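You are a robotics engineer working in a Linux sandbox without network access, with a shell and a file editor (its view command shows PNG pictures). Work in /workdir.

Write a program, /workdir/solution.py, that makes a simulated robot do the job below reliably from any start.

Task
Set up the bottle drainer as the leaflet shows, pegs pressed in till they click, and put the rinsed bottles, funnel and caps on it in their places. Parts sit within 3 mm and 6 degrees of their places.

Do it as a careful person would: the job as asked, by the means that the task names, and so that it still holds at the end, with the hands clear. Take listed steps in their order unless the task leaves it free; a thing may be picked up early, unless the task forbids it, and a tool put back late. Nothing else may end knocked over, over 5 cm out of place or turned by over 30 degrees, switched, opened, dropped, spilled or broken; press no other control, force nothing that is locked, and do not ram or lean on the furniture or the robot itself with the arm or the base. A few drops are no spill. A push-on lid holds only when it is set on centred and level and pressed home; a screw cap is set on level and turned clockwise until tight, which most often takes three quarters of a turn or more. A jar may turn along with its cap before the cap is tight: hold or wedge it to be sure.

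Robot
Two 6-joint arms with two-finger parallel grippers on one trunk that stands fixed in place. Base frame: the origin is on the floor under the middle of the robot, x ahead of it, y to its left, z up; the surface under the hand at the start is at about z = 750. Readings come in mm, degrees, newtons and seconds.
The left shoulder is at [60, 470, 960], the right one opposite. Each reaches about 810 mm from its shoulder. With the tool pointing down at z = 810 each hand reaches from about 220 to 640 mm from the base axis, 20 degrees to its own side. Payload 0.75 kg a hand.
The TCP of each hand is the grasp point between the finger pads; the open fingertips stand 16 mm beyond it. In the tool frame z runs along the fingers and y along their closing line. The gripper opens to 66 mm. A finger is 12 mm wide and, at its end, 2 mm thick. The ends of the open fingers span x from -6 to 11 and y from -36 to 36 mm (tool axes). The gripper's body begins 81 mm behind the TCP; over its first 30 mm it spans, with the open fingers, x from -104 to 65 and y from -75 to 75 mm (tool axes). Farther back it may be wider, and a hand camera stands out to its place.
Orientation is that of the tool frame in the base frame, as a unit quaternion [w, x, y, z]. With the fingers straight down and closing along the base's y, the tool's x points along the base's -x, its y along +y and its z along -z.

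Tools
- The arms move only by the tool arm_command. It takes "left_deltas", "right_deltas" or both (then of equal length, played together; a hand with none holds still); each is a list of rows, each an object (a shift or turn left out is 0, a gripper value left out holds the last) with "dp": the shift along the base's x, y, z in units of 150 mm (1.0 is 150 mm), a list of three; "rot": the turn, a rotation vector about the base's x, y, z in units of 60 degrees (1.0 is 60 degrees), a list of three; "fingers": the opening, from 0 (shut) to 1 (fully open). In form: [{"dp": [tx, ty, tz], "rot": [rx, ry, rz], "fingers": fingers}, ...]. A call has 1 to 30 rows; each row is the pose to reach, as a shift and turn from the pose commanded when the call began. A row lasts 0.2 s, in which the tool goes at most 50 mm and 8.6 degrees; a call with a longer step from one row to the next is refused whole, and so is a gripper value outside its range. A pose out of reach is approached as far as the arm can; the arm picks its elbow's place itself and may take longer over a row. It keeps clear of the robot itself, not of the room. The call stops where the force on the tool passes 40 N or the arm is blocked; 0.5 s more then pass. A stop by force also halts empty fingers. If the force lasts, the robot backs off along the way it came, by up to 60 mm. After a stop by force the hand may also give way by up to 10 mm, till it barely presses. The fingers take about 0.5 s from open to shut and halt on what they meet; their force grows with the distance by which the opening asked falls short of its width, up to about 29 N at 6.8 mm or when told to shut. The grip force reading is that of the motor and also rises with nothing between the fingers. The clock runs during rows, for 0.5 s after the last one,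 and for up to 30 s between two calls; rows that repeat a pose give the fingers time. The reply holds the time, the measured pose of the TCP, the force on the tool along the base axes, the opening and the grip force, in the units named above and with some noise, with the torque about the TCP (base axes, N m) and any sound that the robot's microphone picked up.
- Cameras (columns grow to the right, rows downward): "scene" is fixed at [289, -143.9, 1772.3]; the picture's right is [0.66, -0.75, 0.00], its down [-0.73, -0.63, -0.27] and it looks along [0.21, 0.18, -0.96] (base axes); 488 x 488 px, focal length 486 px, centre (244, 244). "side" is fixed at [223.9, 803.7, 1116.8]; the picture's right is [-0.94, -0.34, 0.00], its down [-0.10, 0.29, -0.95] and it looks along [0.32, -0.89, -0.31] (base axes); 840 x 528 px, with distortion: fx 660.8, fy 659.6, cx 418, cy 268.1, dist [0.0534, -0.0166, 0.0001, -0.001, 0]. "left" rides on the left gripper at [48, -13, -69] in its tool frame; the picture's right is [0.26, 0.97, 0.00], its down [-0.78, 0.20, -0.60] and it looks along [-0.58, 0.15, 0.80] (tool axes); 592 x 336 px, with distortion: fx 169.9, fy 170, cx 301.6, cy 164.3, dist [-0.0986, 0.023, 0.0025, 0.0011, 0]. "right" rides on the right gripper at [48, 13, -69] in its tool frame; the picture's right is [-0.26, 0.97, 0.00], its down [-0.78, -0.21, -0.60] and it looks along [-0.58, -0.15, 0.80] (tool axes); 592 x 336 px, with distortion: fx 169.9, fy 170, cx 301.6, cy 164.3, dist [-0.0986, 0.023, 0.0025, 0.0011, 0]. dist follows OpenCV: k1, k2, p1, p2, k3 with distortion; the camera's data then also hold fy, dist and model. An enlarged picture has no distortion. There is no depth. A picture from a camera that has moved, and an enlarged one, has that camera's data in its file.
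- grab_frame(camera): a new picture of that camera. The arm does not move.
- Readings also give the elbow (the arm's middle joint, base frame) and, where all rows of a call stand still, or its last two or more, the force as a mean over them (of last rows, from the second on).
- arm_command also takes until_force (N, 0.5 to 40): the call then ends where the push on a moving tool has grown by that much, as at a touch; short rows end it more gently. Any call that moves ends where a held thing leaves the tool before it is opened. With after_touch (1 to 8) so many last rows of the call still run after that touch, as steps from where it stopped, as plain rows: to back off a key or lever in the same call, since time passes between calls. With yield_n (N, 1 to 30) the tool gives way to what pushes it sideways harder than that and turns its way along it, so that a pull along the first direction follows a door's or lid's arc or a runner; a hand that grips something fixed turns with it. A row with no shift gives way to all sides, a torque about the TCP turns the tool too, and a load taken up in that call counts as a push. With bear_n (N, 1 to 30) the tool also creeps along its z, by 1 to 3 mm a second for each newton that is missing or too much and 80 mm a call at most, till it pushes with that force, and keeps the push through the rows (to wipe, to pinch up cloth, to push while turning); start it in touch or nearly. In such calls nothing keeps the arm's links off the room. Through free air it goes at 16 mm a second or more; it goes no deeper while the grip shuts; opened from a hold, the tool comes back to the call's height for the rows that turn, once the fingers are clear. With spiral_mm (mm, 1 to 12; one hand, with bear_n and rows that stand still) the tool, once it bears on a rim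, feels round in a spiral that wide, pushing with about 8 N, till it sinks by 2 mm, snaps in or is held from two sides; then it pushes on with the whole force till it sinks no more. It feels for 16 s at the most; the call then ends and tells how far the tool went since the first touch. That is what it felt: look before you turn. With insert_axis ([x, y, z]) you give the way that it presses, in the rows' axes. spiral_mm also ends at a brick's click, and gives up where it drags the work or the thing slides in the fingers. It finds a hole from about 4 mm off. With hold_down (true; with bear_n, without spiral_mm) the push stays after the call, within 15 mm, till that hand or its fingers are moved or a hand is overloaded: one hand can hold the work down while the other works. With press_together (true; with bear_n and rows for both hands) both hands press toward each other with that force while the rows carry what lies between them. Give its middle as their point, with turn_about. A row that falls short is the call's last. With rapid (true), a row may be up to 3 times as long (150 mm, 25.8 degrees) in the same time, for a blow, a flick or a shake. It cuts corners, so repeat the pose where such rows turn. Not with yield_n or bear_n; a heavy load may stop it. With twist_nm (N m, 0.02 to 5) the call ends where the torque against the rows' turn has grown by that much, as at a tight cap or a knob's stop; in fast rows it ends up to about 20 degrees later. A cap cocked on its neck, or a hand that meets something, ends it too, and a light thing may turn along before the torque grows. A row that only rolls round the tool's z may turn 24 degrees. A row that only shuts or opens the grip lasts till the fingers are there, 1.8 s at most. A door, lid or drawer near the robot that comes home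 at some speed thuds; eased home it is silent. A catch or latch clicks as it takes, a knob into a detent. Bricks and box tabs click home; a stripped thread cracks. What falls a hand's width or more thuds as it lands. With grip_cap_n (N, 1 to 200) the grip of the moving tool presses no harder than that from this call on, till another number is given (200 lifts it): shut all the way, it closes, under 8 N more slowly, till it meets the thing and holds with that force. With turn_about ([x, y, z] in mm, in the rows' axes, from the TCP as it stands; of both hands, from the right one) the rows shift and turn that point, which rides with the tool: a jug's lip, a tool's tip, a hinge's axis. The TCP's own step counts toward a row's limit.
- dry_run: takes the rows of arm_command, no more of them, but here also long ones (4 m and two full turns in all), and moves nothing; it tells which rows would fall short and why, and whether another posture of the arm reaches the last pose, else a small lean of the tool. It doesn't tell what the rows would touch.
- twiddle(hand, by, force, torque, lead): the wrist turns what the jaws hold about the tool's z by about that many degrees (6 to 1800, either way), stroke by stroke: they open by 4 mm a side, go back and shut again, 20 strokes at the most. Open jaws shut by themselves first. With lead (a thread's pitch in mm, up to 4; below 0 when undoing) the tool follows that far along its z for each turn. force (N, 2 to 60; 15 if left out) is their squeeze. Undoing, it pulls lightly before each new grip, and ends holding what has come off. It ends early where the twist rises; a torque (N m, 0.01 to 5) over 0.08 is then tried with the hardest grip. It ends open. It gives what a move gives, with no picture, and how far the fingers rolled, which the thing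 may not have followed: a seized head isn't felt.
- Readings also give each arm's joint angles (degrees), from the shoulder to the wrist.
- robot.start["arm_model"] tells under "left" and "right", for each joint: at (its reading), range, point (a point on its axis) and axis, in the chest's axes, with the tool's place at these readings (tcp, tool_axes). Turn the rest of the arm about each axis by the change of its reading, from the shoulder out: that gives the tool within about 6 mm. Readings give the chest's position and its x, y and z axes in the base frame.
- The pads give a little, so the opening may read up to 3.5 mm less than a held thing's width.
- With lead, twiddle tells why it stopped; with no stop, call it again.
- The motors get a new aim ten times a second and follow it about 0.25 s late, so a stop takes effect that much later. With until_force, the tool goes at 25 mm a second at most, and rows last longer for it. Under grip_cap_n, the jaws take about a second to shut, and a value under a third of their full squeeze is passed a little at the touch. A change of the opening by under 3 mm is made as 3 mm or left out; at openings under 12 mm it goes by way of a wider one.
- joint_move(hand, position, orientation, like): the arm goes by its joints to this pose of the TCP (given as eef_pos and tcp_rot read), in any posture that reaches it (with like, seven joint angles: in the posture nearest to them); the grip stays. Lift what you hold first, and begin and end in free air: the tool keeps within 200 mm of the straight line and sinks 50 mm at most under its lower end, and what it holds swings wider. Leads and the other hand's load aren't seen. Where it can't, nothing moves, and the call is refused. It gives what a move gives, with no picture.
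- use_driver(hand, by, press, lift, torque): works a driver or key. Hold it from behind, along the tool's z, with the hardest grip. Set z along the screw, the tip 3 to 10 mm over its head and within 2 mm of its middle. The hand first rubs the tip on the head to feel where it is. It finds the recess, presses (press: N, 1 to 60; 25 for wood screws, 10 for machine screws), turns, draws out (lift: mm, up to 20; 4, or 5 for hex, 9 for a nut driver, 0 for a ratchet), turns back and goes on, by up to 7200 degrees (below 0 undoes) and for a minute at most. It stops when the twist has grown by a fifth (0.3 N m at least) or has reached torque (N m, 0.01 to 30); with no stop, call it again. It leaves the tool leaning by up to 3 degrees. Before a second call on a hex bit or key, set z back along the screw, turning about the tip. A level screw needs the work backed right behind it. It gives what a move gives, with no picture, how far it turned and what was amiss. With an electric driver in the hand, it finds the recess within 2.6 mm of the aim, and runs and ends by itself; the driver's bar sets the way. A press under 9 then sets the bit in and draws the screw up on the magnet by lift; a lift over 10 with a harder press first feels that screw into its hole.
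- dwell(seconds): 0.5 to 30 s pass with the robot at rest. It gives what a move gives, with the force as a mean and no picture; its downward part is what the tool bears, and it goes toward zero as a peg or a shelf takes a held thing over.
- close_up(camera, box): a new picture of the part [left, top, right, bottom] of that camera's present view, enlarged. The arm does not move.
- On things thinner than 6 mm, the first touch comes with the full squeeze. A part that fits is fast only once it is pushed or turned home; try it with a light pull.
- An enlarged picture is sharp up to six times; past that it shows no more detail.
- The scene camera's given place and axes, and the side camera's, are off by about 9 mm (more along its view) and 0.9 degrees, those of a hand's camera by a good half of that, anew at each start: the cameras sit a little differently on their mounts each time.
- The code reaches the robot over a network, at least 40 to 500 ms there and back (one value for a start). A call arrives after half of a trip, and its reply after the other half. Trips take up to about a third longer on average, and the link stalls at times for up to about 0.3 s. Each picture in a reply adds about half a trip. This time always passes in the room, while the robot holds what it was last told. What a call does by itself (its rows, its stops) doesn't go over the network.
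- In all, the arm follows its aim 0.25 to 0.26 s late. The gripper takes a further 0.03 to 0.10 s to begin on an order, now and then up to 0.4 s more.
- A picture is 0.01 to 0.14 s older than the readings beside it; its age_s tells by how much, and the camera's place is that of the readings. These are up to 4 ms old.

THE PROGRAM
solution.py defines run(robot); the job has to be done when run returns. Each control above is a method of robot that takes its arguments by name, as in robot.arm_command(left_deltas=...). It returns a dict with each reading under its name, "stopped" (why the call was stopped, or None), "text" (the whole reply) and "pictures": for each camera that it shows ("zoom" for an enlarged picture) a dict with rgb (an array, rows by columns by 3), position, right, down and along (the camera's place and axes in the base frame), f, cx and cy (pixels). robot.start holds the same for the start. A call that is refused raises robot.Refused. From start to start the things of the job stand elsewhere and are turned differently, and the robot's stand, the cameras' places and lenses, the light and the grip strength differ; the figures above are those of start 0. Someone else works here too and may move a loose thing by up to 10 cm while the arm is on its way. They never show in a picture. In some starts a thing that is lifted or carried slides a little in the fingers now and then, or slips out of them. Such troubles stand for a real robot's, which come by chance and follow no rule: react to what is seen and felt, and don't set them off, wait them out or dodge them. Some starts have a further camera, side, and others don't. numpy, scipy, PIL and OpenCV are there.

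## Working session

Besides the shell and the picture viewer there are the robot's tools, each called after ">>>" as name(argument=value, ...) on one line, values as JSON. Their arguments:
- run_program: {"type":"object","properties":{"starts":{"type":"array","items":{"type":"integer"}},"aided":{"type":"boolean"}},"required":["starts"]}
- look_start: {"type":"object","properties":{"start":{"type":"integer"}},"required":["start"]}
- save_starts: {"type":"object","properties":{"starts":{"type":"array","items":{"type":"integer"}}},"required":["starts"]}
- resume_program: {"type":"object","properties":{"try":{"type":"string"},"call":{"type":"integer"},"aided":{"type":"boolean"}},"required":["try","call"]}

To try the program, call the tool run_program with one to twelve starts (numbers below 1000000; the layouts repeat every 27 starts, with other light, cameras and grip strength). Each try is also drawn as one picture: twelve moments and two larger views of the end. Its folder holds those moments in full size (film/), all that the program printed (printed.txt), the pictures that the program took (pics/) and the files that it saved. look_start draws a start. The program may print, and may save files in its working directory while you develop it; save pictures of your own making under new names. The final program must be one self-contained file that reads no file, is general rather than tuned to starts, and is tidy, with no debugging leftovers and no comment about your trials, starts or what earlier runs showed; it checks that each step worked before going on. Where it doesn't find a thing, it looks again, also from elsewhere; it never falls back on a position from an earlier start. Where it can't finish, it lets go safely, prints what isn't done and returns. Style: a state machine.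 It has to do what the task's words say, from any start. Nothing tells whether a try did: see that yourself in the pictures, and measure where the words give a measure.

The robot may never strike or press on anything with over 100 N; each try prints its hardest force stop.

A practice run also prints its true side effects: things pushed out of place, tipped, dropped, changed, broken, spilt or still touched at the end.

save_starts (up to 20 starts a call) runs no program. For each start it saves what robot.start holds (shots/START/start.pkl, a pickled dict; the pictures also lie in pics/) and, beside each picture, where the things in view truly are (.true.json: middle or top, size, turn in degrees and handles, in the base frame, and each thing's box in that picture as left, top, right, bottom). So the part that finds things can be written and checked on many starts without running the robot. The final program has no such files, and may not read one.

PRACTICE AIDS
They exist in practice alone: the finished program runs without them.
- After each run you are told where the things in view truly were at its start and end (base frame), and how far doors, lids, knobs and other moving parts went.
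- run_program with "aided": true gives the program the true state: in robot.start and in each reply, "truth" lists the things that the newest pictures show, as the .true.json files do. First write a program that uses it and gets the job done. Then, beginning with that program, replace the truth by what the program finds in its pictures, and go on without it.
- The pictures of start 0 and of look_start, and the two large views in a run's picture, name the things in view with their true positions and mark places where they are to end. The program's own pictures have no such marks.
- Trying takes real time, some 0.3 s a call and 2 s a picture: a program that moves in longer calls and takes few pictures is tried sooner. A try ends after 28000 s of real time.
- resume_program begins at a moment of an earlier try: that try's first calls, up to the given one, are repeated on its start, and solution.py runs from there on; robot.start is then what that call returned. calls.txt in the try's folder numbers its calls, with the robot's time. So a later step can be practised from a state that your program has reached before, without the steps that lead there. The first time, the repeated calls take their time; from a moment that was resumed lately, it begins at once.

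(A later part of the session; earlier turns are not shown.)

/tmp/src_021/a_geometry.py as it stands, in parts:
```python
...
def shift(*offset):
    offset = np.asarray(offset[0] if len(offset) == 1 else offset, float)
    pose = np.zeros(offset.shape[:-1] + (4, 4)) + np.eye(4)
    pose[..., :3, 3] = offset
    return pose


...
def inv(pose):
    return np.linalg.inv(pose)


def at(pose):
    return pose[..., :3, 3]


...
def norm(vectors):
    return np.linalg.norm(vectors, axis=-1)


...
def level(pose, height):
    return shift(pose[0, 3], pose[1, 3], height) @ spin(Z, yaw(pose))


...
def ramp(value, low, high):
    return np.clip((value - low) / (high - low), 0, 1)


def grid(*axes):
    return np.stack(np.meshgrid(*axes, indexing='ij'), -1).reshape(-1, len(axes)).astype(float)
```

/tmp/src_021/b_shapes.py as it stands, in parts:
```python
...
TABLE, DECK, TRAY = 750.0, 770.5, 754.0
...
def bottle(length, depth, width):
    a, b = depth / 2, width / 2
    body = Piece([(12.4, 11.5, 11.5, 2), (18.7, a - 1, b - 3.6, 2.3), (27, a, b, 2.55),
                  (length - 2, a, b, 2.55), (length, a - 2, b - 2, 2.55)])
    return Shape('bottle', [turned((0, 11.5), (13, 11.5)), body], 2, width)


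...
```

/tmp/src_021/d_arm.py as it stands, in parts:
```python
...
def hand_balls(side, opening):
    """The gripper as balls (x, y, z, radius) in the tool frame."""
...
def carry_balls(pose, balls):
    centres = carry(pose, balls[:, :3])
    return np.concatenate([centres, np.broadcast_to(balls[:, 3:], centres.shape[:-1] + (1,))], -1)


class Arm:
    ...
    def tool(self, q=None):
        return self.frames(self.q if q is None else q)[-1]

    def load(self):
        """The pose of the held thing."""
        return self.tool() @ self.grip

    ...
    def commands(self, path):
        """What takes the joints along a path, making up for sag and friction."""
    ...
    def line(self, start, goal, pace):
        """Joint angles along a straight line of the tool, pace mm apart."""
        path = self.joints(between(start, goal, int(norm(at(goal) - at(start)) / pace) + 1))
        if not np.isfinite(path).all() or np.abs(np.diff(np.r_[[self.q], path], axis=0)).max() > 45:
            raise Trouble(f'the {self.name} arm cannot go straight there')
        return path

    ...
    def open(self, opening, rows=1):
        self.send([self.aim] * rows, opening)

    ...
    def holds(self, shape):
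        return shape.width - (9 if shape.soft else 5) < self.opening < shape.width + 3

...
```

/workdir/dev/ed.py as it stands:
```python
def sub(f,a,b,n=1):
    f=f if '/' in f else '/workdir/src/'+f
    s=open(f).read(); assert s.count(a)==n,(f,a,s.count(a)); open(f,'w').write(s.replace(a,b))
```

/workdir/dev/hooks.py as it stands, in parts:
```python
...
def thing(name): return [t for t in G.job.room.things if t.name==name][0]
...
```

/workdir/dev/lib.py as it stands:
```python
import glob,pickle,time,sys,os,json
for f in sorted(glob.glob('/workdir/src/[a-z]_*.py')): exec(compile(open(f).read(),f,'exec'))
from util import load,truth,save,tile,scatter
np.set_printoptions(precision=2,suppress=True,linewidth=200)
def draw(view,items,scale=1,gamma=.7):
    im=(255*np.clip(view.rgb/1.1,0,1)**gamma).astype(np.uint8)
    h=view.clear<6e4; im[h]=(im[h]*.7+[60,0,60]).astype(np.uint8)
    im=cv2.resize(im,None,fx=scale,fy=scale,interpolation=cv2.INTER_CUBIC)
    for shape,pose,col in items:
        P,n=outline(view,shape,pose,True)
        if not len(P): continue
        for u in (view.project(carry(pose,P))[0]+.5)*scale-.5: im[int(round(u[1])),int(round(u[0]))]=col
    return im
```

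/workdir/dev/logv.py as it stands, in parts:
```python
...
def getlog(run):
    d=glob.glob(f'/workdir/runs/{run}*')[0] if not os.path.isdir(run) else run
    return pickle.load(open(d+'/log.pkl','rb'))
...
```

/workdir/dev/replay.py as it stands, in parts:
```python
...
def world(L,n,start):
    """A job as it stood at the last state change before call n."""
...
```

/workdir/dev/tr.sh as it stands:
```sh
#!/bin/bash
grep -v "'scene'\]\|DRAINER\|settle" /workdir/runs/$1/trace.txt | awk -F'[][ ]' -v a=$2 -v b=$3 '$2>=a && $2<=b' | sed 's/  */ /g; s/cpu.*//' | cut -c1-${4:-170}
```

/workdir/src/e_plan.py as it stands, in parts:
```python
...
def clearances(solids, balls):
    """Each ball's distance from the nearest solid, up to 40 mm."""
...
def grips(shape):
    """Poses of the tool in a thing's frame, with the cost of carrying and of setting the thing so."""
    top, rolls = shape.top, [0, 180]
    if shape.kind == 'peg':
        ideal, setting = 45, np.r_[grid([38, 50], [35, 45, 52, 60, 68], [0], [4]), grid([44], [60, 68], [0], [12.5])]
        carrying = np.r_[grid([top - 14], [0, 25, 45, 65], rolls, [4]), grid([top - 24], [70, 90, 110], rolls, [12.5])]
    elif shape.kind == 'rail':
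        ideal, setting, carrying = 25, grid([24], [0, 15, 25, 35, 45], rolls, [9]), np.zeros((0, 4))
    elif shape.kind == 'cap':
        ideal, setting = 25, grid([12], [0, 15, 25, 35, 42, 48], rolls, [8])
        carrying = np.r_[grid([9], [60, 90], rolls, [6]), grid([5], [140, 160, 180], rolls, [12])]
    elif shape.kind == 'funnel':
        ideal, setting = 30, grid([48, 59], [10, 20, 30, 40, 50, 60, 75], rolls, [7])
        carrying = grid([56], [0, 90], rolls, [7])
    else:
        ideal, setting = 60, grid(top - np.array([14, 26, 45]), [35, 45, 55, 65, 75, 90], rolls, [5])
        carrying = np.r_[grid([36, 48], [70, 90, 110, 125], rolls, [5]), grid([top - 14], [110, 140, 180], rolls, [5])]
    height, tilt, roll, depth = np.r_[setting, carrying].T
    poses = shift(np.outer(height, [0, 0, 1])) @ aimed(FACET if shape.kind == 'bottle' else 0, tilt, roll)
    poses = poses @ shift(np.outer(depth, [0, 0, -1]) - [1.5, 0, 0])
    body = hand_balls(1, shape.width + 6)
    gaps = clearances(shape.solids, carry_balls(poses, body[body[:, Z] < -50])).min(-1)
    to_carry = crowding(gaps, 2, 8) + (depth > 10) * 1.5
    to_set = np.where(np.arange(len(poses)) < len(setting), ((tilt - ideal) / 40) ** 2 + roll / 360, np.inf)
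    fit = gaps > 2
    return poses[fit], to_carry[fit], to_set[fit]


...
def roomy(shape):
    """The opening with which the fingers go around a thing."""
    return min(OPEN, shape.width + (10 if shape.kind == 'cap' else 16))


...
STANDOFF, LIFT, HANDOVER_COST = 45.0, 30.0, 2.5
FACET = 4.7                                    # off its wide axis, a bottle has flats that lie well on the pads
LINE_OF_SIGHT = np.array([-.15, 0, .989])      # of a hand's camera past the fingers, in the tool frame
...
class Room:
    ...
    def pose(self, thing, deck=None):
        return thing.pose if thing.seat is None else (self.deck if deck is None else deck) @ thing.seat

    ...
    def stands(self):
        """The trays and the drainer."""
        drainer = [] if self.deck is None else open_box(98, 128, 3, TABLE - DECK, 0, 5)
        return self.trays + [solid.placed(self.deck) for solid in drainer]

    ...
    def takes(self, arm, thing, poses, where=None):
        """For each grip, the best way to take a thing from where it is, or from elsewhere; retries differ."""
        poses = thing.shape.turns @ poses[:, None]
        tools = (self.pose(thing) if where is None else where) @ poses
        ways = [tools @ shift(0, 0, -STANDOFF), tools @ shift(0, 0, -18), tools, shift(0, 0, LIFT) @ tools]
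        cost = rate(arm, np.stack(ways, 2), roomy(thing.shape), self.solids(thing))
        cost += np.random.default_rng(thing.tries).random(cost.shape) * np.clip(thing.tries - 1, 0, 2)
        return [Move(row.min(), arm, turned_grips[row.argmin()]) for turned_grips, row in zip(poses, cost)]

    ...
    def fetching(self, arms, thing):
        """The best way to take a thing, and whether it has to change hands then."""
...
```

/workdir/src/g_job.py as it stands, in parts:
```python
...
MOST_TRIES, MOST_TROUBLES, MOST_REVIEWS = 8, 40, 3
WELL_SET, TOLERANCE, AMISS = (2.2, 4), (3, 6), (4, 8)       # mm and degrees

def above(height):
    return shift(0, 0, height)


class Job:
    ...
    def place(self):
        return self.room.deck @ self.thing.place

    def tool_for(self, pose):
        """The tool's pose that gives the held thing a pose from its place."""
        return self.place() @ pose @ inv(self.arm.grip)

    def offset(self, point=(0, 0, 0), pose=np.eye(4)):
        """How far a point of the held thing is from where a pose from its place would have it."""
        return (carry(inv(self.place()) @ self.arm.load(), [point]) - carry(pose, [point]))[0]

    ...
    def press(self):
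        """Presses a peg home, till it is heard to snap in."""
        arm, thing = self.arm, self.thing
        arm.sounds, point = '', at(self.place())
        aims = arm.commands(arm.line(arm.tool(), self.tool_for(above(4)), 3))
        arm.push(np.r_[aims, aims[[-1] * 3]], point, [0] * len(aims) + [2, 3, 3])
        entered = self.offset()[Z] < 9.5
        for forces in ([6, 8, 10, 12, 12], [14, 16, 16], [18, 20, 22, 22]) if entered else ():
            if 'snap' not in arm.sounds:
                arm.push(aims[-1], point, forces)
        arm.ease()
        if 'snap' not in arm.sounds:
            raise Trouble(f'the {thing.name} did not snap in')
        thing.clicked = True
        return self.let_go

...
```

```bash
cd /workdir/dev; export OMP_NUM_THREADS=1 OPENBLAS_NUM_THREADS=1; cat > pegs.py <<'EOF'
from replay import *
import re
rows=[]
for d in sorted(sum((glob.glob(f'/workdir/runs/{r}*') for r in sys.argv[1:]),[])):
    L=pickle.load(open(d+'/log.pkl','rb')); S=L['states']; ks=sorted(S); C={c['n']:c for c in L['calls']}
    for i,k in enumerate(ks):
        if S[k]['state']=='press':
            j=world(L,k+1,int(d.split('start')[1])); a=getattr(j,S[k]['arm']); j.arm=a
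            prev=[c for c in L['calls'] if c['n']<=k and c['h']==a.name][-1]; c=C[k+1]
            r=at(j.place())-at(a.shoulder); u=r[:2]/norm(r[:2]); R=np.array([[u[0],u[1],0],[-u[1]*a.side,u[0]*a.side,0],[0,0,1]])@j.place()[:3,:3]
            a.q=prev['q']; o0=R@j.offset([0,0,-12])+[0,0,12]; a.q=c['q']; o1=R@j.offset([0,0,-12])+[0,0,12]; t1=R@j.offset([0,0,132])
            ok=S[ks[i+1]]['state']=='let_go'; lean=np.zeros(2)
            if ok:
                nx=S[ks[i+3]]['things'][j.thing.name][1]; lean=(R@(inv(j.thing.place)@nx)[:3,Z]*57.3)[:2]
            rows.append([ok,norm(r[:2]),*o0,*o1,*lean,*prev['way'],*c['way']])
            if not ok or '-v' in sys.argv: print(d[-11:],k,a.name[0],j.thing.name[:12],'%.0f'%norm(r[:2]),o0.round(1),o1.round(1),'way',prev['way'].round(1),c['way'].round(1),'dq',(c['q']-prev['q']).round(2))
R=np.array(rows); ok=R[:,0]>0
for name,Q in(('ok',R[ok]),('fail',R[~ok]),('ok near',R[ok&(R[:,1]<600)]),('ok far',R[ok&(R[:,1]>=600)])): print(name,len(Q),Q[:,1:10].mean(0),Q[:,1:10].std(0),'way',Q[:,10:16].mean(0))
EOF
python pegs.py 021 019
```

```text
019_start34 286 r right short  551 [-0.4  0.3 26.9] [ 3.4 -1.3 23.7] way [ 1.   1.  -1.  -0.9 -0.8  1. ] [ 0.3  1.  -1.  -1.  -1.   1. ] dq [-0.03  0.33  0.01 -0.34 -1.08  0.7 ]
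019_start38 269 r right short  562 [ 0.3 -0.3 27.5] [ 4.2  1.7 24. ] way [-0.4  1.  -1.   1.  -0.4 -0.9] [ 0.5  1.   0.   1.  -1.  -1. ] dq [ 0.06  0.47 -0.12  0.49 -1.13 -0.7 ]
019_start41 54 r left long pe 641 [ 0.3 -0.4 28.1] [ 3.1 -1.  23.3] way [ 1.  1. -1. -1.  1. -1.] [ 0.5  1.   1.  -1.  -1.   1. ] dq [-0.03  0.42  0.52 -1.55 -1.5   1.5 ]
019_start43 93 l left long pe 586 [-0.6 -0.5 27.1] [ 3.4 -0.3 23.2] way [-0.7  1.   0.9 -0.8  0.9 -0.8] [-0.8  1.   1.   1.  -1.  -1. ] dq [-0.11  0.56  0.25  1.55 -0.93 -1.61]
019_start43 294 r right short  602 [-0.7  0.2 28.8] [ 4.8  0.2 22.8] way [ 0.4  1.   1.  -0.5  0.5 -0.9] [-0.6  1.   1.  -1.  -1.   1. ] dq [-0.1   0.55  0.72 -2.18 -2.16  2.2 ]
019_start44 152 r right long p 612 [-0.3  0.8 26.7] [ 3.3 -0.4 23. ] way [ 0.7  1.  -0.6 -0.9  0.9  1. ] [ 0.2  1.   0.9 -1.  -1.   1. ] dq [-0.01  0.48  0.35 -2.33 -1.3   2.72]
019_start44 328 r right short  559 [-0.7 -0.3 27.1] [ 3.7  1.  23.6] way [ 1.   1.   0.6 -0.5  1.   1. ] [-0.6  1.   0.7 -1.  -1.   1. ] dq [-0.37  0.48 -0.03 -0.93 -1.33  0.91]
019_start49 112 r middle long  662 [-0.  -0.4 27.6] [ 2.5  0.2 23.4] way [ 0.4  1.  -1.   0.9 -1.  -1. ] [ 0.6  1.  -1.   1.  -1.  -1. ] dq [ 0.09  0.63 -0.28  0.59 -0.54 -1.51]
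019_start50 129 r right long p 490 [ 0.4  0.5 27.4] [ 5.8 -0.7 23.9] way [ 0.9  1.  -1.   1.   0.3 -1. ] [ 1.  1.  1.  1. -1. -1.] dq [ 0.3   0.78  0.3   4.09 -0.86 -3.85]
019_start50 217 r left short p 560 [ 0.5 -0.6 27.1] [ 4.   0.4 23.6] way [-0.1  1.  -1.  -1.  -1.   1. ] [-0.3  1.  -0.1 -1.  -1.   1. ] dq [-0.06  0.5   0.03 -0.95 -0.81  1.31]
021_start65 347 r left short p 669 [ 0.5  0.3 28. ] [ 3.3  0.7 23.8] way [ 0.2  1.  -1.  -0.9 -0.6  1. ] [ 1.  1. -1. -1. -1.  1.] dq [ 0.03  0.72 -0.1  -2.12 -0.57  1.72]
021_start68 113 r middle long  593 [-0.  -0.1 26.8] [ 5.3 -0.8 23.6] way [ 1.   1.  -1.   1.   0.5 -1. ] [ 1.  1.  1.  1. -1. -1.] dq [ 0.08  0.29  0.61  1.72 -1.68 -1.82]
021_start68 253 r middle short 539 [ 0.1  0.  28.2] [ 4.5  0.4 23.7] way [-1.   1.  -1.  -1.  -0.9  1. ] [-1.  1.  1. -1. -1.  1.] dq [-0.08  0.68  0.24 -2.24 -1.13  2.42]
021_start70 84 l left long pe 590 [-0.3 -0.2 27.3] [ 2.7 -0.1 23.1] way [-0.9  1.  -1.   1.  -1.  -1. ] [-0.7  1.  -0.8  1.  -1.  -1. ] dq [-0.06  0.65 -0.05  1.03 -0.59 -1.08]
021_start70 151 r right long p 646 [-0.4  0.4 28.1] [ 4.3  0.4 24.5] way [ 0.4  1.  -1.   1.  -1.  -1. ] [ 0.8  1.   0.3  1.  -1.  -1. ] dq [ 0.04  0.66  0.03  2.21 -1.21 -2.8 ]
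021_start70 190 r right long p 646 [ 0.4  0.6 31.6] [ 3.1  1.1 24.5] way [-0.3 -0.5  1.   0.7 -0.4 -0.9] [ 0.4  1.   1.   1.  -1.  -1. ] dq [ 0.11  0.82  0.14  1.48 -1.38 -1.69]
021_start70 218 r right long p 646 [ 0.2  0.2 26.9] [ 2.4 -1.3 24. ] way [ 1.   1.  -0.5  0.9 -0.3 -1. ] [ 0.7  1.   1.   1.  -1.  -1. ] dq [-0.05  0.32  0.61  2.94 -0.93 -2.9 ]
021_start70 237 r right long p 646 [-0.   0.1 28.1] [ 4.2 -0.9 24.5] way [ 1.  1. -1.  1. -1. -1.] [ 0.3  1.   1.   1.  -1.  -1. ] dq [-0.07  0.63  0.29  3.4  -1.09 -3.5 ]
021_start74 53 r left long pe 685 [-0.8  0.4 26.4] [ 3.1  1.8 23. ] way [-0.6  1.  -1.   1.  -1.  -1. ] [ 0.  1.  1.  1. -1. -1.] dq [ 0.03  0.48  0.18  1.2  -1.62 -1.28]
021_start74 73 r left long pe 685 [-0.6 -0.8 26.9] [ 2.8 -1.  23. ] way [ 0.8  1.  -1.   0.8 -0.9 -1. ] [ 0.5  1.  -0.3  1.  -1.  -1. ] dq [-0.03  0.67 -0.09  1.88 -0.98 -2.12]
021_start74 135 r middle long  638 [-0.4  0.2 27.8] [ 3.1  1.2 23.9] way [-1.   1.  -1.   0.9 -1.  -1. ] [-0.6  1.   0.5  1.  -1.  -1. ] dq [-0.05  0.56  0.04  1.21 -0.91 -1.88]
021_start79 120 r right long p 552 [ 0.8 -0.  27.9] [ 3.6  1.3 23.7] way [-0.3  1.  -1.  -1.  -0.8  1. ] [ 0.2  1.   0.7 -1.  -1.   1. ] dq [ 0.01  0.83 -0.04 -2.73 -0.08  3.07]
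021_start80 98 r middle long  612 [ 0.1  0.4 26.5] [ 2.8  0.6 23.9] way [-0.1  1.  -1.   1.  -1.  -1. ] [ 0.3  1.   1.   1.  -1.  -1. ] dq [ 0.07  0.2   0.56  1.61 -1.17 -2.27]
ok 124 [601.72  -0.02  -0.    28.16   0.83   0.17  18.08  -0.81  -0.13] [63.33  0.39  0.39  1.25  0.87  0.56  1.06  0.79  0.58] way [ 0.22  0.98  0.05 -0.2  -0.43  0.16]
fail 23 [607.44  -0.08   0.03  27.6    3.63   0.13  23.64   0.     0.  ] [50.74  0.45  0.4   1.05  0.86  0.93  0.48  0.    0.  ] way [ 0.19  0.93 -0.64  0.17 -0.34 -0.37]
ok near 60 [548.4   -0.1   -0.04  28.03   0.71   0.12  17.77  -0.55  -0.2 ] [37.01  0.4   0.41  1.14  0.93  0.62  0.88  0.69  0.62] way [ 0.29  0.97  0.2  -0.09 -0.5   0.06]
ok far 64 [651.71   0.06   0.04  28.29   0.94   0.22  18.37  -1.06  -0.06] [36.37  0.37  0.37  1.33  0.79  0.49  1.12  0.8   0.55] way [ 0.16  0.99 -0.09 -0.31 -0.37  0.25]
```

```bash
cd /workdir/dev; export OMP_NUM_THREADS=1 OPENBLAS_NUM_THREADS=1; cat > /tmp/e.py <<'EOF'
import sys; sys.path.insert(0,'.')
from ed import sub
sub('b_shapes.py','''(27, a, b, 2.55),
                  (length - 2, a, b, 2.55), (length, a - 2, b - 2, 2.55)])''','''(27, a, b, 2.7),
                  (length - 2, a, b, 2.7), (length, a - 2, b - 2, 2.7)])''')
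sub('e_plan.py','FACET = 4.7 ','FACET = 5.5 ')
sub('g_job.py','(2.2, 4), (3, 6), (4, 8) ','(2.2, 4), (3, 6), (3.4, 5.3) ')
sub('g_job.py','''        """Presses a peg home, till it is heard to snap in."""
        arm, thing = self.arm, self.thing
        arm.sounds, point = '', at(self.place())
        aims = arm.commands(arm.line(arm.tool(), self.tool_for(above(4)), 3))
''','''        """Presses a peg home, till it is heard to snap in.

        The tip goes in on the shoulder's side of the hole, since a trailing elbow and a touch both turn it outward.
        """
        arm, thing = self.arm, self.thing
        arm.sounds, point = '', at(self.place())
        inward = (at(arm.shoulder) - point) * [1, 1, 0]
        entry = shift(inward / norm(inward) * (.7 - .4 * arm.way[2])) @ self.tool_for(above(12))
        aims = arm.commands(np.r_[arm.line(arm.tool(), entry, 2), arm.line(entry, self.tool_for(above(4)), 3)])
''')
EOF
python /tmp/e.py; grep -n "== review" ../runs/021_start74/trace.txt; python build.py hooks.py all.py @021_start74:755
```

```text
1196:[755 1014] == review None  cpu 63
2074 lines
```

>>> resume_program(try="021_start74", call=755, aided=true)

```text
start 74: the program ran to its end; ended at 1080 s after 53 calls; force stops 0; side effects: none; picture: runs/022_start74/film.png
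truly, at the start (base frame, mm): bottle drainer middle [519.0, -100.0, 762.0], turned -87.0 degrees; cap rail middle [448.0, -390.0, 768.0], turned -90.0 degrees; rinsed pink bottle middle [551.0, 266.0, 771.0], turned -92.0 degrees; rinsed cap middle [559.0, -315.0, 759.0], turned -156.0 degrees; rinsed green bottle middle [549.0, 191.0, 771.0], turned -92.0 degrees; rinsed cap middle [338.0, -233.0, 759.0], turned -149.0 degrees; rinsed orange bottle middle [394.0, 195.0, 769.0], turned -92.0 degrees; rinsed cap middle [393.0, -425.0, 763.0], turned 83.0 degrees; rinsed purple bottle middle [392.0, 120.0, 769.0], turned -92.0 degrees; rinsed cap middle [365.0, -337.0, 763.0], turned 34.0 degrees; rinsed yellow bottle middle [396.0, 270.0, 769.0], turned -92.0 degrees; rinsed cap middle [382.0, -486.0, 763.0], turned -90.0 degrees; small funnel middle [554.0, 117.0, 787.0], turned -92.0 degrees; long peg middle [510.0, -290.0, 830.0], turned -90.0 degrees; long peg middle [510.0, -330.0, 830.0], turned -90.0 degrees; long peg middle [510.0, -370.0, 830.0], turned -90.0 degrees
truly, at the end (base frame, mm): bottle drainer middle [521.0, -99.0, 762.0], turned -87.0 degrees; cap rail middle [451.0, -103.0, 776.0], turned -87.0 degrees; rinsed pink bottle middle [574.0, -14.0, 845.0], turned -88.0 degrees; rinsed cap middle [449.0, -60.0, 787.0], turned -123.0 degrees; rinsed green bottle middle [584.0, -178.0, 845.0], turned -90.0 degrees; rinsed cap middle [446.0, -16.0, 787.0], turned -100.0 degrees; rinsed orange bottle middle [508.0, -18.0, 827.0], turned -87.0 degrees; rinsed cap middle [454.0, -148.0, 787.0], turned -45.0 degrees; rinsed purple bottle middle [513.0, -99.0, 827.0], turned -89.0 degrees; rinsed cap middle [452.0, -102.0, 787.0], turned -82.0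 degrees; rinsed yellow bottle middle [518.0, -182.0, 826.0], turned -88.0 degrees; rinsed cap middle [456.0, -190.0, 787.0], turned -163.0 degrees; small funnel middle [579.0, -96.0, 803.0], turned 18.0 degrees; long peg middle [574.0, -14.0, 830.0], turned 19.0 degrees; long peg middle [578.0, -95.0, 830.0], turned 34.0 degrees; long peg middle [583.0, -178.0, 830.0], turned 31.0 degrees
SUMMARY done 18/18;
```

```bash
cd /workdir/dev; ./tr.sh 021_start59 478 548 210 | grep -v "fit#\|steer\|creep"; grep -h "reply:" ../runs/0{19,21}_start*/trace.txt | sed 's/^[^r]*reply://' | sed 's/[0-9.]\+/N/g' | sort | uniq -c | sort -rn | head
```

```text
[478 737] measure slide 0.5 offset [ 0.6 -0.6 4.3] top [ 0.1 -0.5] turn [-0.1 -0.3 0.1]
[478 737] == let_go yellow bottle right h71 tilt65 head7 roll0 
[480 741] == check yellow bottle 
[483 741] seated yellow bottle sup 0.92/406 [-0.9 -1. 0.2 -0.2 0.5 -1.6]
[483 741] seat [-0.92 -1.03 0.22 -0.2 0.46 -1.61] miss [1.4 1.68]
[483 741] == fetch cap 1 
[483 741] plan cost 7.7 left h14 tilt25 head-90 roll0 
[490 766] gripped left 30.6 N 13.1
[491 768] == align cap 1 left h15 tilt25 head-90 roll0 
[493 777] TROUBLE align cap 1 the cap 1 has left the fingers
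[493 777] == recover cap 1 left h15 tilt25 head-0 roll0 
[494 778] gripped left 0.0 N 16.9
[498 781] == survey cap 1 
[505 789] found cap 1[ 316 -166 763] cap 2[ 293 -250 763] cap 3[ 280 -298 763] cap 4[ 285 -208 763] cap 5[ 289 -176 763]
[505 789] == fetch cap 1 
[505 789] plan cost 1.6 right h14 tilt35 head180 roll0 
[511 806] gripped right 29.0 N 12.9
[512 807] == align cap 1 right h14 tilt35 head180 roll0 
[518 820] measure slide 4.0 offset [-2.3 -1.3 32.8] top [-2. -0.3] turn [-3.1 1.3 0. ]
[523 824] measure slide 0.3 offset [ 1.2 -0.7 17.8] top [ 1.2 -0.5] turn [-0.6 -0.1 0.2]
[523 824] == lower cap 1 right h12 tilt38 head47 roll0 
[523 824] == set_down cap 1 right h12 tilt38 head47 roll0 
[530 830] measure slide 0.9 offset [-0.4 -0.4 3.4] top [-0.5 -0.3] turn [-0.2 -0.1 0.3]
[530 830] == let_go cap 1 right h12 tilt39 head47 roll0 
[532 834] == check cap 1 
[535 834] seated cap 1 sup 0.88/313 [-0.2 -0.9 0.4 -0.2 -0.2 0.3]
[535 834] seat [-0.16 -0.9 0.38 -0.2 -0.18 0.33] miss [0.99 0.27]
[535 834] == fetch cap 2 
[535 834] plan cost 1.2 right h14 tilt25 head-90 roll0 
[537 842] TROUBLE fetch cap 2 the cap 2 is not where it was
[537 842] == recover cap 2 
[539 842] == survey cap 2 
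[546 850] found cap 2[ 280 -297 763] cap 3[ 293 -249 763] cap 4[ 285 -207 763] cap 5[ 286 -176 769]
[546 850] == fetch cap 2 
[546 850] plan cost 17.1 right h0 tilt140 head0 roll0 passing
    295  stops so far: N, the hardest at N N
    121  heard: snap
      3  heard: snap | stops so far: N, the hardest at N N
      1  stops so far: N, the hardest at N N | stopped in row N (right hand): the force on the tool passed its limit at N N (the readings are from after the stop); the commanded pose is now the measured one
      1  stopped in row N (right hand): the held thing left the tool; the commanded pose is now the measured one
```

```bash
cd /workdir/dev; export OMP_NUM_THREADS=1 OPENBLAS_NUM_THREADS=1; ./tr.sh 021_start59 483 493 210; ./tr.sh 021_start59 546 590 170 | grep -v "fit#\|creep"; python - <<'EOF'
from logv import *
L=getlog('021_start59')
for i,v in enumerate(L['views']):
    if 483<v['n']<550 and v['camera']=='scene' or 483<v['n']<492:
        tr=v['truth'] or []
        print(i,v['n'],v['camera'],[(np.array(t['centre']).astype(int).tolist(),t['tilt']) for t in tr if t['name']=='rinsed cap'])
EOF
```

```text
[483 741] fit#404 SMALL_BOTTLE yellow ['scene', 'left', 'right'] sup 0.92/406 [-1.2 -0.3 0.2 -0.2 0.5 -1.7]
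[483 741] seated yellow bottle sup 0.92/406 [-0.9 -1. 0.2 -0.2 0.5 -1.6]
[483 741] seat [-0.92 -1.03 0.22 -0.2 0.46 -1.61] miss [1.4 1.68]
[483 741] == fetch cap 1 
[483 741] plan cost 7.7 left h14 tilt25 head-90 roll0 
[486 756] fit#405 CAP pale ['left'] sup 0.84/108 [-0.4 -2.6 0.5 -0.2 -0. 0. ]
[486 756] fit#406 CAP pale ['left'] sup 0.85/108 [-0.3 -3. 0.2 -0.1 -0. 0. ]
[486 756] fit#407 CAP pale ['left'] sup 0.85/108 [-0.3 -3. 0.2 -0.1 -0. 0. ]
[486 756] fit#408 CAP pale ['left'] sup 0.85/108 [-0.3 2.9 0.1 -0.1 -0. 0. ]
[486 756] fit#409 CAP pale ['left'] sup 0.85/108 [-0.3 -8.9 0.2 -0.1 -0. 0. ]
[486 756] fit#410 CAP pale ['left'] sup 0.84/108 [ 5.6 -3. 0.2 -0.1 -0. 0. ]
[486 756] fit#411 CAP pale ['left'] sup 0.84/108 [ 5.7 3. 0.1 -0.1 -0. 0. ]
[486 756] fit#412 CAP pale ['left'] sup 0.85/108 [ 5.6 -8.9 0.2 -0.1 -0. 0. ]
[486 756] fit#413 CAP pale ['left'] sup 0.84/108 [-6.3 -3. 0.2 -0.1 -0. 0. ]
[486 756] fit#414 CAP pale ['left'] sup 0.84/108 [-6.3 2.9 0.1 -0.2 -0. 0. ]
[486 756] fit#415 CAP pale ['left'] sup 0.26/109 [-3.6 -5.2 -0.1 -0. 0. 0. ]
[486 756] fit#416 CAP pale ['left'] sup 0.84/108 [-0.3 -2.7 0.6 -0.7 -0.2 -0. ]
[487 758] steer left err [ 1.11 0.31 -0.33 0.01 -0.06 0.14]
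[488 759] steer left err [-0.46 1.31 1.38 0.06 0.15 0.24]
[489 760] steer left err [-0.35 0.89 0.96 0.05 0.15 0.24]
[490 766] gripped left 30.6 N 13.1
[491 768] == align cap 1 left h15 tilt25 head-90 roll0 
[493 777] TROUBLE align cap 1 the cap 1 has left the fingers
[493 777] == recover cap 1 left h15 tilt25 head-0 roll0 
[546 850] found cap 2[ 280 -297 763] cap 3[ 293 -249 763] cap 4[ 285 -207 763] cap 5[ 286 -176 769]
[546 850] == fetch cap 2 
[546 850] plan cost 17.1 right h0 tilt140 head0 roll0 passing
[550 866] steer right err [0.54 0.04 0.48 0.08 0.07 0.1 ]
[551 868] steer right err [-0.67 -0.09 0.45 0.24 -0.02 0.22]
[552 870] gripped right 28.5 N 12.2
[553 872] == hand_over cap 2 right h1 tilt140 head0 roll0 
[557 886] steer left err [-0.74 0.89 0.67 0.21 -0.15 0.12]
[560 888] steer left err [ 0.38 0.58 -0.15 0.11 0.15 0.01]
[561 890] steer left err [ 0.22 0.36 0.22 -0.03 0.27 -0.06]
[562 892] gripped left 27.1 N 11.7
[564 896] == align cap 2 left h13 tilt25 head-90 roll0 
[570 911] measure slide 0.7 offset [-0.4 0.9 33.6] top [-0. 0.9] turn [-0.1 1.2 0.3]
[571 914] steer left err [ 0.26 0.17 1.39 0.07 0.08 -0.13]
[574 914] measure slide 1.2 offset [ 0.1 0.9 20.5] top [0.2 0.8] turn [ 0.4 0.2 -0.1]
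[574 914] == lower cap 2 left h14 tilt26 head14 roll0 
[574 914] == set_down cap 2 left h14 tilt26 head14 roll0 
[575 917] steer left err [-0.54 0.84 -0.08 0. 0. -0.18]
[580 919] measure slide 0.9 offset [ 0.2 -0.8 2.6] top [ 0.1 -0.8] turn [-0.1 -0.2 -0. ]
[580 919] == let_go cap 2 left h14 tilt26 head14 roll0 
[582 923] == check cap 2 
[585 923] seated cap 2 sup 0.91/286 [ 4.7 -0.4 -0.1 0.4 -0.3 -0. ]
[585 923] seat [ 4.75 -0.38 -0.06 0.39 -0.29 -0.03] miss [4.76 0.49]
[585 923] == adjust cap 2 
[586 926] steer left err [-0.4 1.18 1.27 -0. -0.03 0.19]
[587 928] steer left err [ 0.06 0.56 0.45 0.37 -0.11 0.18]
[588 930] gripped left 27.1 N 12.1
197 486 left [([251, -137, 763], 0), ([274, -194, 763], 0), ([255, -239, 763], 0), ([268, -290, 763], 0), ([265, -338, 763], 0)]
198 497 scene [([288, -172, 785], 91), ([318, -162, 780], 5), ([286, -204, 777], 5), ([293, -245, 773], 5), ([280, -293, 768], 5)]
199 498 scene [([288, -172, 785], 91), ([318, -162, 780], 5), ([286, -204, 777], 5), ([293, -245, 773], 5), ([280, -293, 768], 5)]
200 501 scene [([288, -172, 785], 91), ([318, -162, 780], 5), ([286, -204, 777], 5), ([293, -245, 773], 5), ([280, -293, 768], 5)]
201 502 scene [([288, -172, 785], 91), ([318, -162, 780], 5), ([286, -204, 777], 5), ([293, -245, 773], 5), ([280, -293, 768], 5)]
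202 503 scene [([288, -172, 785], 91), ([318, -162, 780], 5), ([286, -204, 777], 5), ([293, -245, 773], 5), ([280, -293, 768], 5)]
203 504 scene [([288, -172, 785], 91), ([318, -162, 780], 5), ([286, -204, 777], 5), ([293, -245, 773], 5), ([280, -293, 768], 5)]
204 505 scene [([288, -172, 785], 91), ([318, -162, 780], 5), ([286, -204, 777], 5), ([293, -245, 773], 5), ([280, -293, 768], 5)]
206 516 scene [([288, -171, 785], 91), ([331, 136, 820], 4), ([286, -202, 777], 5), ([293, -244, 773], 5), ([280, -292, 768], 5)]
209 521 scene [([288, -171, 785], 91), ([334, 136, 805], 1), ([286, -202, 777], 5), ([293, -244, 773], 5), ([280, -292, 768], 5)]
212 528 scene [([288, -171, 785], 91), ([333, 137, 790], 0), ([286, -202, 777], 5), ([293, -244, 773], 5), ([280, -292, 768], 5)]
215 533 scene [([288, -171, 785], 91), ([332, 136, 787], 0), ([286, -202, 777], 5), ([293, -244, 773], 5), ([280, -292, 768], 5)]
219 538 scene [([288, -171, 785], 91), ([332, 136, 787], 0), ([286, -202, 777], 5), ([293, -244, 773], 5), ([280, -292, 768], 5)]
220 539 scene [([288, -171, 785], 91), ([332, 136, 787], 0), ([286, -202, 777], 5), ([293, -244, 773], 5), ([280, -292, 768], 5)]
221 542 scene [([288, -171, 785], 91), ([332, 136, 787], 0), ([286, -202, 777], 5), ([293, -244, 773], 5), ([280, -292, 768], 5)]
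222 543 scene [([288, -171, 785], 91), ([332, 136, 787], 0), ([286, -202, 777], 5), ([293, -244, 773], 5), ([280, -292, 768], 5)]
223 544 scene [([288, -171, 785], 91), ([332, 136, 787], 0), ([286, -202, 777], 5), ([293, -244, 773], 5), ([280, -292, 768], 5)]
224 545 scene [([288, -171, 785], 91), ([332, 136, 787], 0), ([286, -202, 777], 5), ([293, -244, 773], 5), ([280, -292, 768], 5)]
225 546 scene [([288, -171, 785], 91), ([332, 136, 787], 0), ([286, -202, 777], 5), ([293, -244, 773], 5), ([280, -292, 768], 5)]
```

```bash
cd /workdir/dev; export OMP_NUM_THREADS=1 OPENBLAS_NUM_THREADS=1; python logv.py 021_start59 v197 v198 v202 v201 v3 v4; sed -n 484,497p ../runs/021_start59/calls.txt | cut -c1-200; python - <<'EOF'
from logv import *
L=getlog('021_start59')
for c in L['calls']:
    if 483<c['n']<497: print(c['n'],c['t'],c['h'],c['who'],len(c['path']),c['q'].round(1),(c['q']-c['aim']).round(1),c['F'],c['opening'])
EOF
```

```text
292 views 760 fits
484 749.2 s arm_command
485 755.6 s arm_command
486 755.7 s close_up
487 757.5 s arm_command
488 759.3 s arm_command
489 760.4 s arm_command
490 766.1 s arm_command
491 767.6 s arm_command
492 773.4 s arm_command
493 777.1 s arm_command
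494 777.9 s arm_command
495 779.2 s arm_command
496 781.1 s arm_command
497 781.3 s close_up
484 749.2 right follow 3 [-32.1 -25.3 108.9   1.6  96.5 -32.8] [ 0.8  1.   0.1 -0.5 -0.2  0.6] [6.5, -3.9, 4.3] 53.8
485 755.6 left settle 11 [-69.9  48.5  65.1  -9.4  45.1  28.7] [0.1 0.2 1.  0.1 0.2 0.3] [-5.0, 14.0, 3.7] 39.0
487 757.5 left follow 4 [-70.1  51.7  61.8  -9.3  44.9  28. ] [0.2 0.3 0.9 0.2 0.1 0.1] [-5.6, 15.3, 2.9] 39.0
488 759.3 left follow 6 [-70.7  56.7  57.   -9.2  44.7  27.3] [ 0.1 -0.1  1.5  0.1  0.  -0.1] [-4.9, 14.9, 3.5] 39.0
489 760.4 left follow 2 [-70.7  56.9  56.8  -9.2  44.7  27.3] [ 0.2 -0.2  1.6  0.1  0.  -0.3] [-5.4, 14.4, 3.4] 39.0
490 766.1 left close 1 [-70.9  57.2  56.1  -8.8  45.   27.3] [-0.   0.2  0.9  0.5  0.3 -0.2] [-5.1, 14.3, 2.6] 30.6
491 767.6 left follow 4 [-70.9  54.7  56.   -8.3  48.3  26.8] [ 0.1  2.8  1.5 -0.  -0.1  0.4] [1.7, -4.4, -8.5] 31.0
492 773.4 left settle 13 [-61.2  21.2 111.8  38.7  39.5 -85.4] [ 0.  -0.5  0.5 -0.4 -0.   0.4] [-0.2, -2.5, 4.6] 0.0
493 777.1 right follow 3 [ 21.7  19.8 109.8  73.8  63.4  -2.6] [ 0.   0.4  0.1 -0.6  0.   0.3] [-6.7, -4.0, 2.3] 65.8
494 777.9 left close 1 [-61.2  21.3 112.   38.8  39.5 -85.4] [ 0.1 -0.4  0.6 -0.3 -0.1  0.5] [0.3, -0.4, 4.3] 0.0
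495 779.2 left open 2 [-61.2  21.3 112.   38.7  39.4 -85.6] [ 0.1 -0.4  0.6 -0.4 -0.1  0.3] [-0.5, 1.6, 2.0] 36.0
496 781.1 left follow 6 [-63.6  14.6 112.5  35.1  45.6 -82.9] [ 0.3  1.5  0.4 -0.2 -0.3  0.2] [4.1, -8.1, -5.0] 36.0
```

View /workdir/v/log.png

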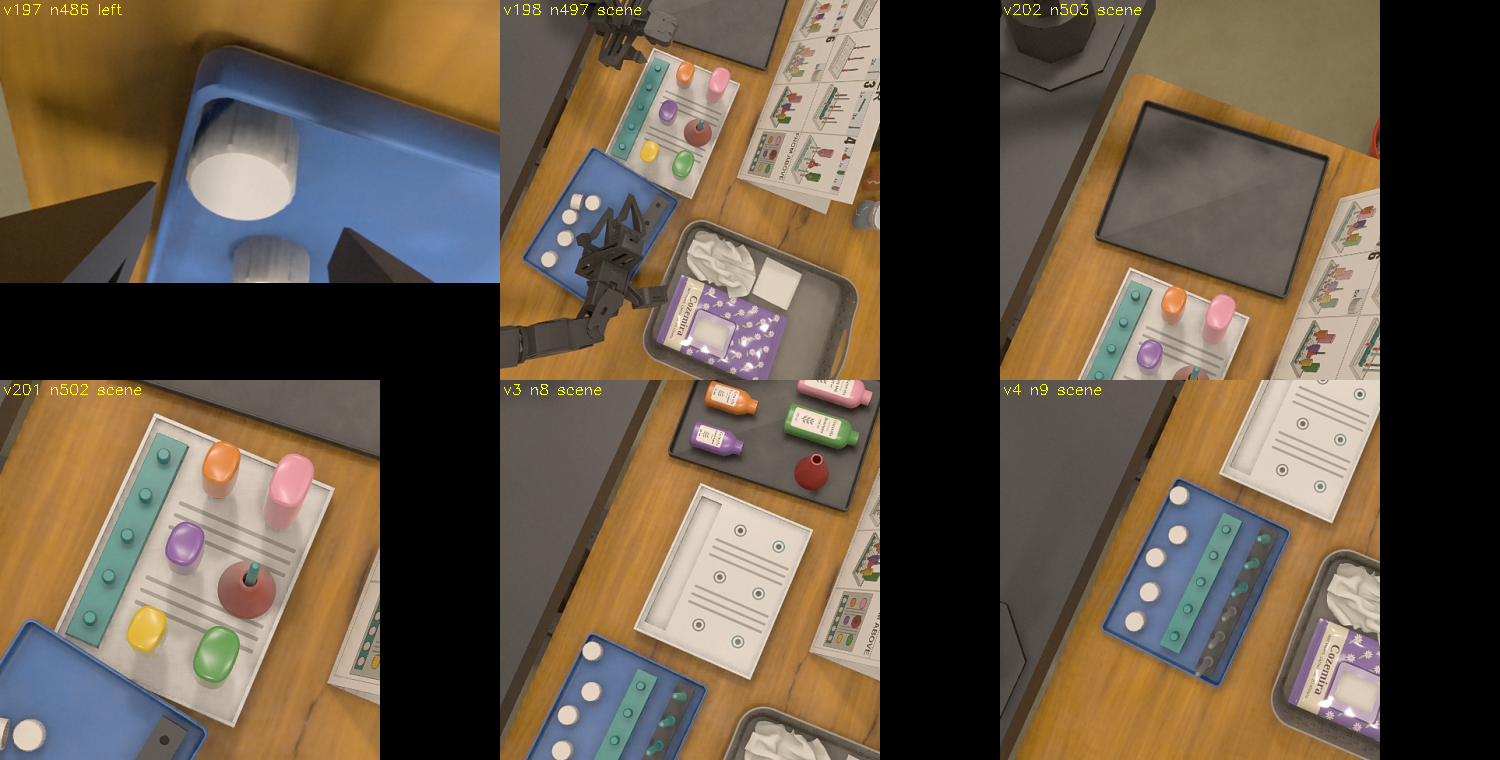

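```bash
cd /workdir/dev; export OMP_NUM_THREADS=1 OPENBLAS_NUM_THREADS=1; cat plan3.py | cut -c1-220; sed -n '/^def open_box/,/^class/p' ../src/b_shapes.py | head -12; for k in cap bottle peg rail funnel; do echo $k $(grep -h -A14 "== fetch.*$k" ../runs/0{19,21}_start*/trace.txt | grep gripped | awk '{print $5}' | sort -n | awk '{a[NR]=$1} END{print a[1],a[2],a[int(NR*.1)],a[int(NR/2)],a[int(NR*.9)],a[NR-2],a[NR-1],a[NR]}'); done
```

```text
"""plans every layout from the truth; prints costs"""
from plan2 import *
from fake import *
import multiprocessing as mp
def setup(s):
    r=Stub(); r.start=load(s); j=Job(r); tr=truth(s); fill(j.room,tr); R=j.room
    f=[t for t in R.things if t.name=='funnel'][0].pose; rail=R.things[3].pose
    for t in R.things:
        if t.pose is None:
            off={'pink':(-8,149,17),'green':(-8,74,17),'yellow':(-163,149,15.5),'orange':(-163,74,15.5),'purple':(-163,-1,15.5)}.get(t.colour)
            t.pose=f@shift(*off)@spin(Y,-90)@shift(0,0,-t.shape.top/2) if off else max([rail@shift(-66,y,0) for y in(96,48,0,-48,-96)],key=lambda p:min([norm(at(p)-at(o.pose)) for o in R.things if o.shape is CAP and o.po
    if R.deck[0,3]>550: R.deck=R.deck@shift(-38,0,0)
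    for a in j.arms: a.q=j.parking(a)
    return j
def one(s):
    j=setup(s); R=j.room; out=[]; t0=time.time()
    for t in R.things:
        R.allot(t)
        try: m,p=R.fetching(j.arms,t); out.append('%.0f%s%s'%(m.cost,m.arm.name[0],'+'*int(p)))
        except Trouble: out.append('XX')
        t.seat,t.pose,t.slot=t.place,None,None
    return '%2d (%3.0f,%4.0f) '%(s,*at(R.deck)[:2])+' '.join('%-4s'%o for o in out)+' %.0fs'%(time.time()-t0)
if __name__=='__main__':
    print(' '*14+' '.join('%-4s'%(t.name[:1]+t.name.split()[1][:1] if 'peg' in t.name else t.name.replace('cap ','')[:4]) for t in leaflet()))
    with mp.Pool(2) as p: print('\n'.join(p.map(one,[int(a) for a in sys.argv[1:]] or range(27),1)))
def open_box(x, y, wall, low, floor, rim):
    solids = [block((-x, x), (-y, y), (low, floor))]
    for way in (1, -1):
        solids.append(block(sorted((way * x, way * (x - wall))), (-y, y), (low, rim)))
        solids.append(block((-x, x), sorted((way * y, way * (y - wall))), (low, rim)))
    return solids


class Piece:
cap 0.0 12.5 12.8 27.9 28.8 28.9 28.9 28.9
bottle 37.1 37.2 37.3 38.1 45.3 45.5 45.6 45.6
peg 6.6 7.6 7.9 8.2 8.5 8.5 8.6 8.6
rail 0.0 12.5 0.0 12.7 12.9 12.9 12.9 12.9
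funnel 16.4 16.5 16.5 17.0 17.4 17.4 17.4 17.4
```

```bash
cd /workdir/dev; export OMP_NUM_THREADS=1 OPENBLAS_NUM_THREADS=1; python plan3.py > /tmp/plan_before.txt; cat > /tmp/e.py <<'EOF'
import sys; sys.path.insert(0,'.')
from ed import sub
sub('d_arm.py','''        return shape.width - (9 if shape.soft else 5) < self.opening < shape.width + 3''','''        least, most = (-9, .3) if shape.soft else (-5, 3)
        return least < self.opening - shape.width < most''')
sub('e_plan.py','''        ideal, setting = 25, grid([12], [0, 15, 25, 35, 42, 48], rolls, [8])
''','''        ideal, setting = 25, np.r_[grid([12], [0, 15, 25, 35, 42, 48], rolls, [8]), grid([15.4], [0, 10], rolls, [14])]
''')
sub('e_plan.py','''        carrying = np.r_[grid([36, 48], [70, 90, 110, 125], rolls, [5]), grid([top - 14], [110, 140, 180], rolls, [5])]
''','''        carrying = np.r_[grid([36, 48], [70, 90, 110, 125], rolls, [5]), grid([top - 14], [110, 140, 180], rolls, [5]),
                         grid([36, top - 20], [90], rolls, [13.5])]
''')
sub('e_plan.py','''(depth > 10) * 1.5
''','''(depth > 10) * 1.5 + (depth > 13) * 3
''')
sub('e_plan.py','''        cost += np.random.default_rng(thing.tries)''','''        closing = np.concatenate([hand_balls(arm.side, opening)
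                                  for opening in np.linspace(thing.shape.width, roomy(thing.shape), 4)])
        rims = clearances(self.stands(), carry_balls(tools, closing[closing[:, Z] > 0])).min(-1)
        cost += 30 * ramp(rims, .3, -1)
        cost += np.random.default_rng(thing.tries)''')
EOF
python /tmp/e.py; python plan3.py > /tmp/plan_after.txt; diff <(sed 's/ [0-9]*s$//' /tmp/plan_before.txt) <(sed 's/ [0-9]*s$//' /tmp/plan_after.txt); cat /tmp/plan_after.txt
```

```text
11c11
<  9 (424, -36) 0r   0r   0r   1r   0r   0r   0r   3l   4l+  2l   4l   4l+  4l+  3r   1r   1r   1r   1r  
---
>  9 (424, -36) 0r   0r   0r   1r   0r   0r   0r   3l   4l+  2l   4l   4l+  4l+  4r   1r   1r   1r   1r  
              ll   ml   rl   rail ls   ms   rs   funn gree pink purp oran yell 1    2    3    4    5   
 0 (519,   7) 3r+  1r   0r   1r   1r   0r   0r   4l   5l+  2l   3l   3l   4l+  3r   2r   1r   1r   0r   11s
 1 (413,   5) 0r   0r   0r   1r   0r   0r   0r   1l   4l+  2l   4l   5l   4l+  1r   1r   1r   1r   0r   10s
 2 (395,  50) 1l   0r   0r   0r   0r   0r   0r   1l   4l   5l   4l+  10l  4l+  1l   1r   1r   1r   0r   10s
 3 (447, -89) 0r   0r   0r   1r   0r   0r   0r   3l+  4l+  2l   4l+  3l   4l+  0r   1r   1r   1r   0r   10s
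 4 (470, -36) 0r   0r   0r   1r   0r   0r   0r   4l   4l+  2l   4l   3l   4l+  1r   1r   1r   1r   0r   7s
 5 (399,  46) 1l   0r   0r   0r   0r   0r   0r   1l   4l   3l   4l+  6l   4l+  3r   1r   1r   1r   0r   9s
 6 (508,-140) 0r   0r   0r   1r   0r   0r   0r   3l+  6l+  3l+  4l+  4l+  4l+  1r   1r   1r   1r   0r   9s
 7 (417,  41) 1l   0r   0r   0r   0r   0r   0r   1l   4l+  3l   4l+  7l   4l+  1l   1r   1r   1r   0r   9s
 8 (398,   7) 0r   0r   0r   1r   0r   0r   0r   1l   5l+  3l   4l   5l+  4l+  1r   1r   1r   1r   0r   10s
 9 (424, -36) 0r   0r   0r   1r   0r   0r   0r   3l   4l+  2l   4l   4l+  4l+  4r   1r   1r   1r   1r   10s
10 (457,-155) 0r   0r   0r   1r   0r   0r   0r   1r   4l+  3l+  4l+  4l+  4l+  2r   1r   1r   1r   1r   9s
11 (497, -40) 1r   0r   0r   1r   0r   0r   0r   4l+  5l+  2l   4l+  3l   4l+  1r   1r   1r   1r   0r   8s
12 (425, -47) 0r   0r   0r   1r   0r   0r   0r   3l+  4l+  2l   3l   4l   4l+  1r   1r   1r   1r   1r   10s
13 (427,  -9) 0r   0r   0r   1r   0r   0r   0r   2l   4l+  3l   4l   5l+  4l+  1r   1r   1r   1r   0r   9s
14 (461, -96) 0r   0r   0r   1r   0r   0r   0r   3l+  4l+  3l+  4l+  4l+  4l+  0r   1r   1r   1r   0r   10s
15 (553,-104) 1r   0r   0r   0r   0r   0r   0r   4l+  6l+  5l+  4l+  4l+  4l+  1r   1r   1r   1r   0r   7s
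16 (513,  52) 3r+  2r   0r   12r  3r+  0r   0r   2l   4l+  2l   2l   4l   4l+  6r   2r   2r   1r   0r   11s
17 (501, -48) 1r   0r   0r   1r   0r   0r   0r   4l+  4l+  2l   4l+  3l   4l+  1r   1r   1r   1r   0r   8s
18 (395,-150) 0r   0r   0r   1r   0r   0r   0r   1r   4l+  3l+  4l+  4l+  4l+  0r   1r   1r   1r   1r   11s
19 (561, -37) 3r+  1r   0r   1r   1r   0r   0r   7l+  5l+  3l   4l+  3l   4l+  2r   1r   1r   1r   0r   7s
20 (519,-100) 0r   0r   0r   1r   0r   0r   0r   3l+  4l+  3l+  4l+  4l+  4l+  0r   1r   1r   1r   0r   8s
21 (468,   5) 1r   0r   0r   1r   0r   0r   0r   3l   4l+  3l   3l   3l   4l+  1l   1r   1r   1r   0r   9s
22 (519, -49) 1r   0r   0r   1r   0r   0r   0r   5l+  5l+  2l   4l+  3l   4l+  1r   1r   1r   1r   0r   8s
23 (401,-101) 0r   0r   0r   1r   0r   0r   0r   2r   4l+  2l   4l+  4l   4l+  0r   1r   1r   1r   1r   11s
24 (439,-110) 0r   0r   0r   1r   0r   0r   0r   3l+  4l+  3l   4l+  3l   4l+  0r   2r   1r   1r   1r   10s
25 (454, -85) 0r   0r   0r   1r   0r   0r   0r   3l+  4l+  2l   4l+  3l   4l+  0r   1r   1r   1r   0r   10s
26 (486,-107) 0r   0r   0r   1r   0r   0r   0r   3l+  4l+  4l+  4l+  4l+  4l+  3r   1r   1r   1r   0r   10s
```

```bash
cd /workdir/dev; export OMP_NUM_THREADS=1 OPENBLAS_NUM_THREADS=1; cat > r59.py <<'EOF'
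from replay import *
L=getlog('021_start59'); j=world(L,484,59); R=j.room; t=j.thing
for a in j.arms: a.q=[c for c in L['calls'] if c['n']<=483 and c['h']==a.name][-1]['q']
print(t.name,at(t.pose)); print([ (at(s.pose).round(1),s.half) for s in R.trays[5:10]])
tray=R.trays[5].pose; print('cap in tray',at(inv(tray)@t.pose))
def desc(g):
    z=g[:3,Z]; p=at(g@shift(1.5,0,16)); return 'tip h%.1f tilt%.0f head%.0f closing dir %.0f'%(p[Z],np.degrees(np.arccos(-z[Z])),np.degrees(np.arctan2(z[Y],z[X])),np.degrees(np.arctan2(g[Y,Y],g[X,Y]))%180)
m,p=R.fetching(j.arms,t); print(m.cost,m.arm.name,desc(inv(tray)@shift(0,0,-2)@t.pose@m.grip),p)
for x,y in ((-85,112),(-83,110),(-80,107),(-77,104),(-85,100),(-85,90),(-70,112),(85,112)):
    t.pose=level(tray@shift(x,y,0),TRAY)
    m,p=R.fetching(j.arms,t); print(x,y,'%.1f'%m.cost,m.arm.name,desc(inv(tray)@shift(0,0,-2)@t.pose@m.grip),p)
EOF
python r59.py
```

```text
cap 1 [ 253.45 -137.76  753.95]
[(array([ 331. , -247.1,  752. ]), array([104., 131.,   2.])), (array([ 432.8, -252.9,  758. ]), array([  2., 131.,   8.])), (array([ 338.3, -118.3,  758. ]), array([104.,   2.,   8.])), (array([ 229.1, -241.3,  758. ]), array([  2., 131.,   8.])), (array([ 323.7, -375.9,  758. ]), array([104.,   2.,   8.]))]
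cap in tray [-83.58 104.78   1.95]
37.71854090852909 left tip h4.7 tilt25 head-88 closing dir 3 False
-85 112 32.7 left tip h4.7 tilt25 head-90 closing dir 180 False
-83 110 38.7 left tip h4.7 tilt25 head-90 closing dir 180 False
-80 107 40.1 right tip h5.4 tilt35 head135 closing dir 45 False
-77 104 2.4 right tip h5.4 tilt35 head135 closing dir 45 False
-85 100 3.9 right tip h5.4 tilt35 head165 closing dir 75 False
-85 90 4.8 right tip h4.7 tilt25 head180 closing dir 90 False
-70 112 1.1 left tip h4.7 tilt25 head-90 closing dir 180 False
85 112 49.6 right tip h4.7 tilt25 head15 closing dir 105 False
```

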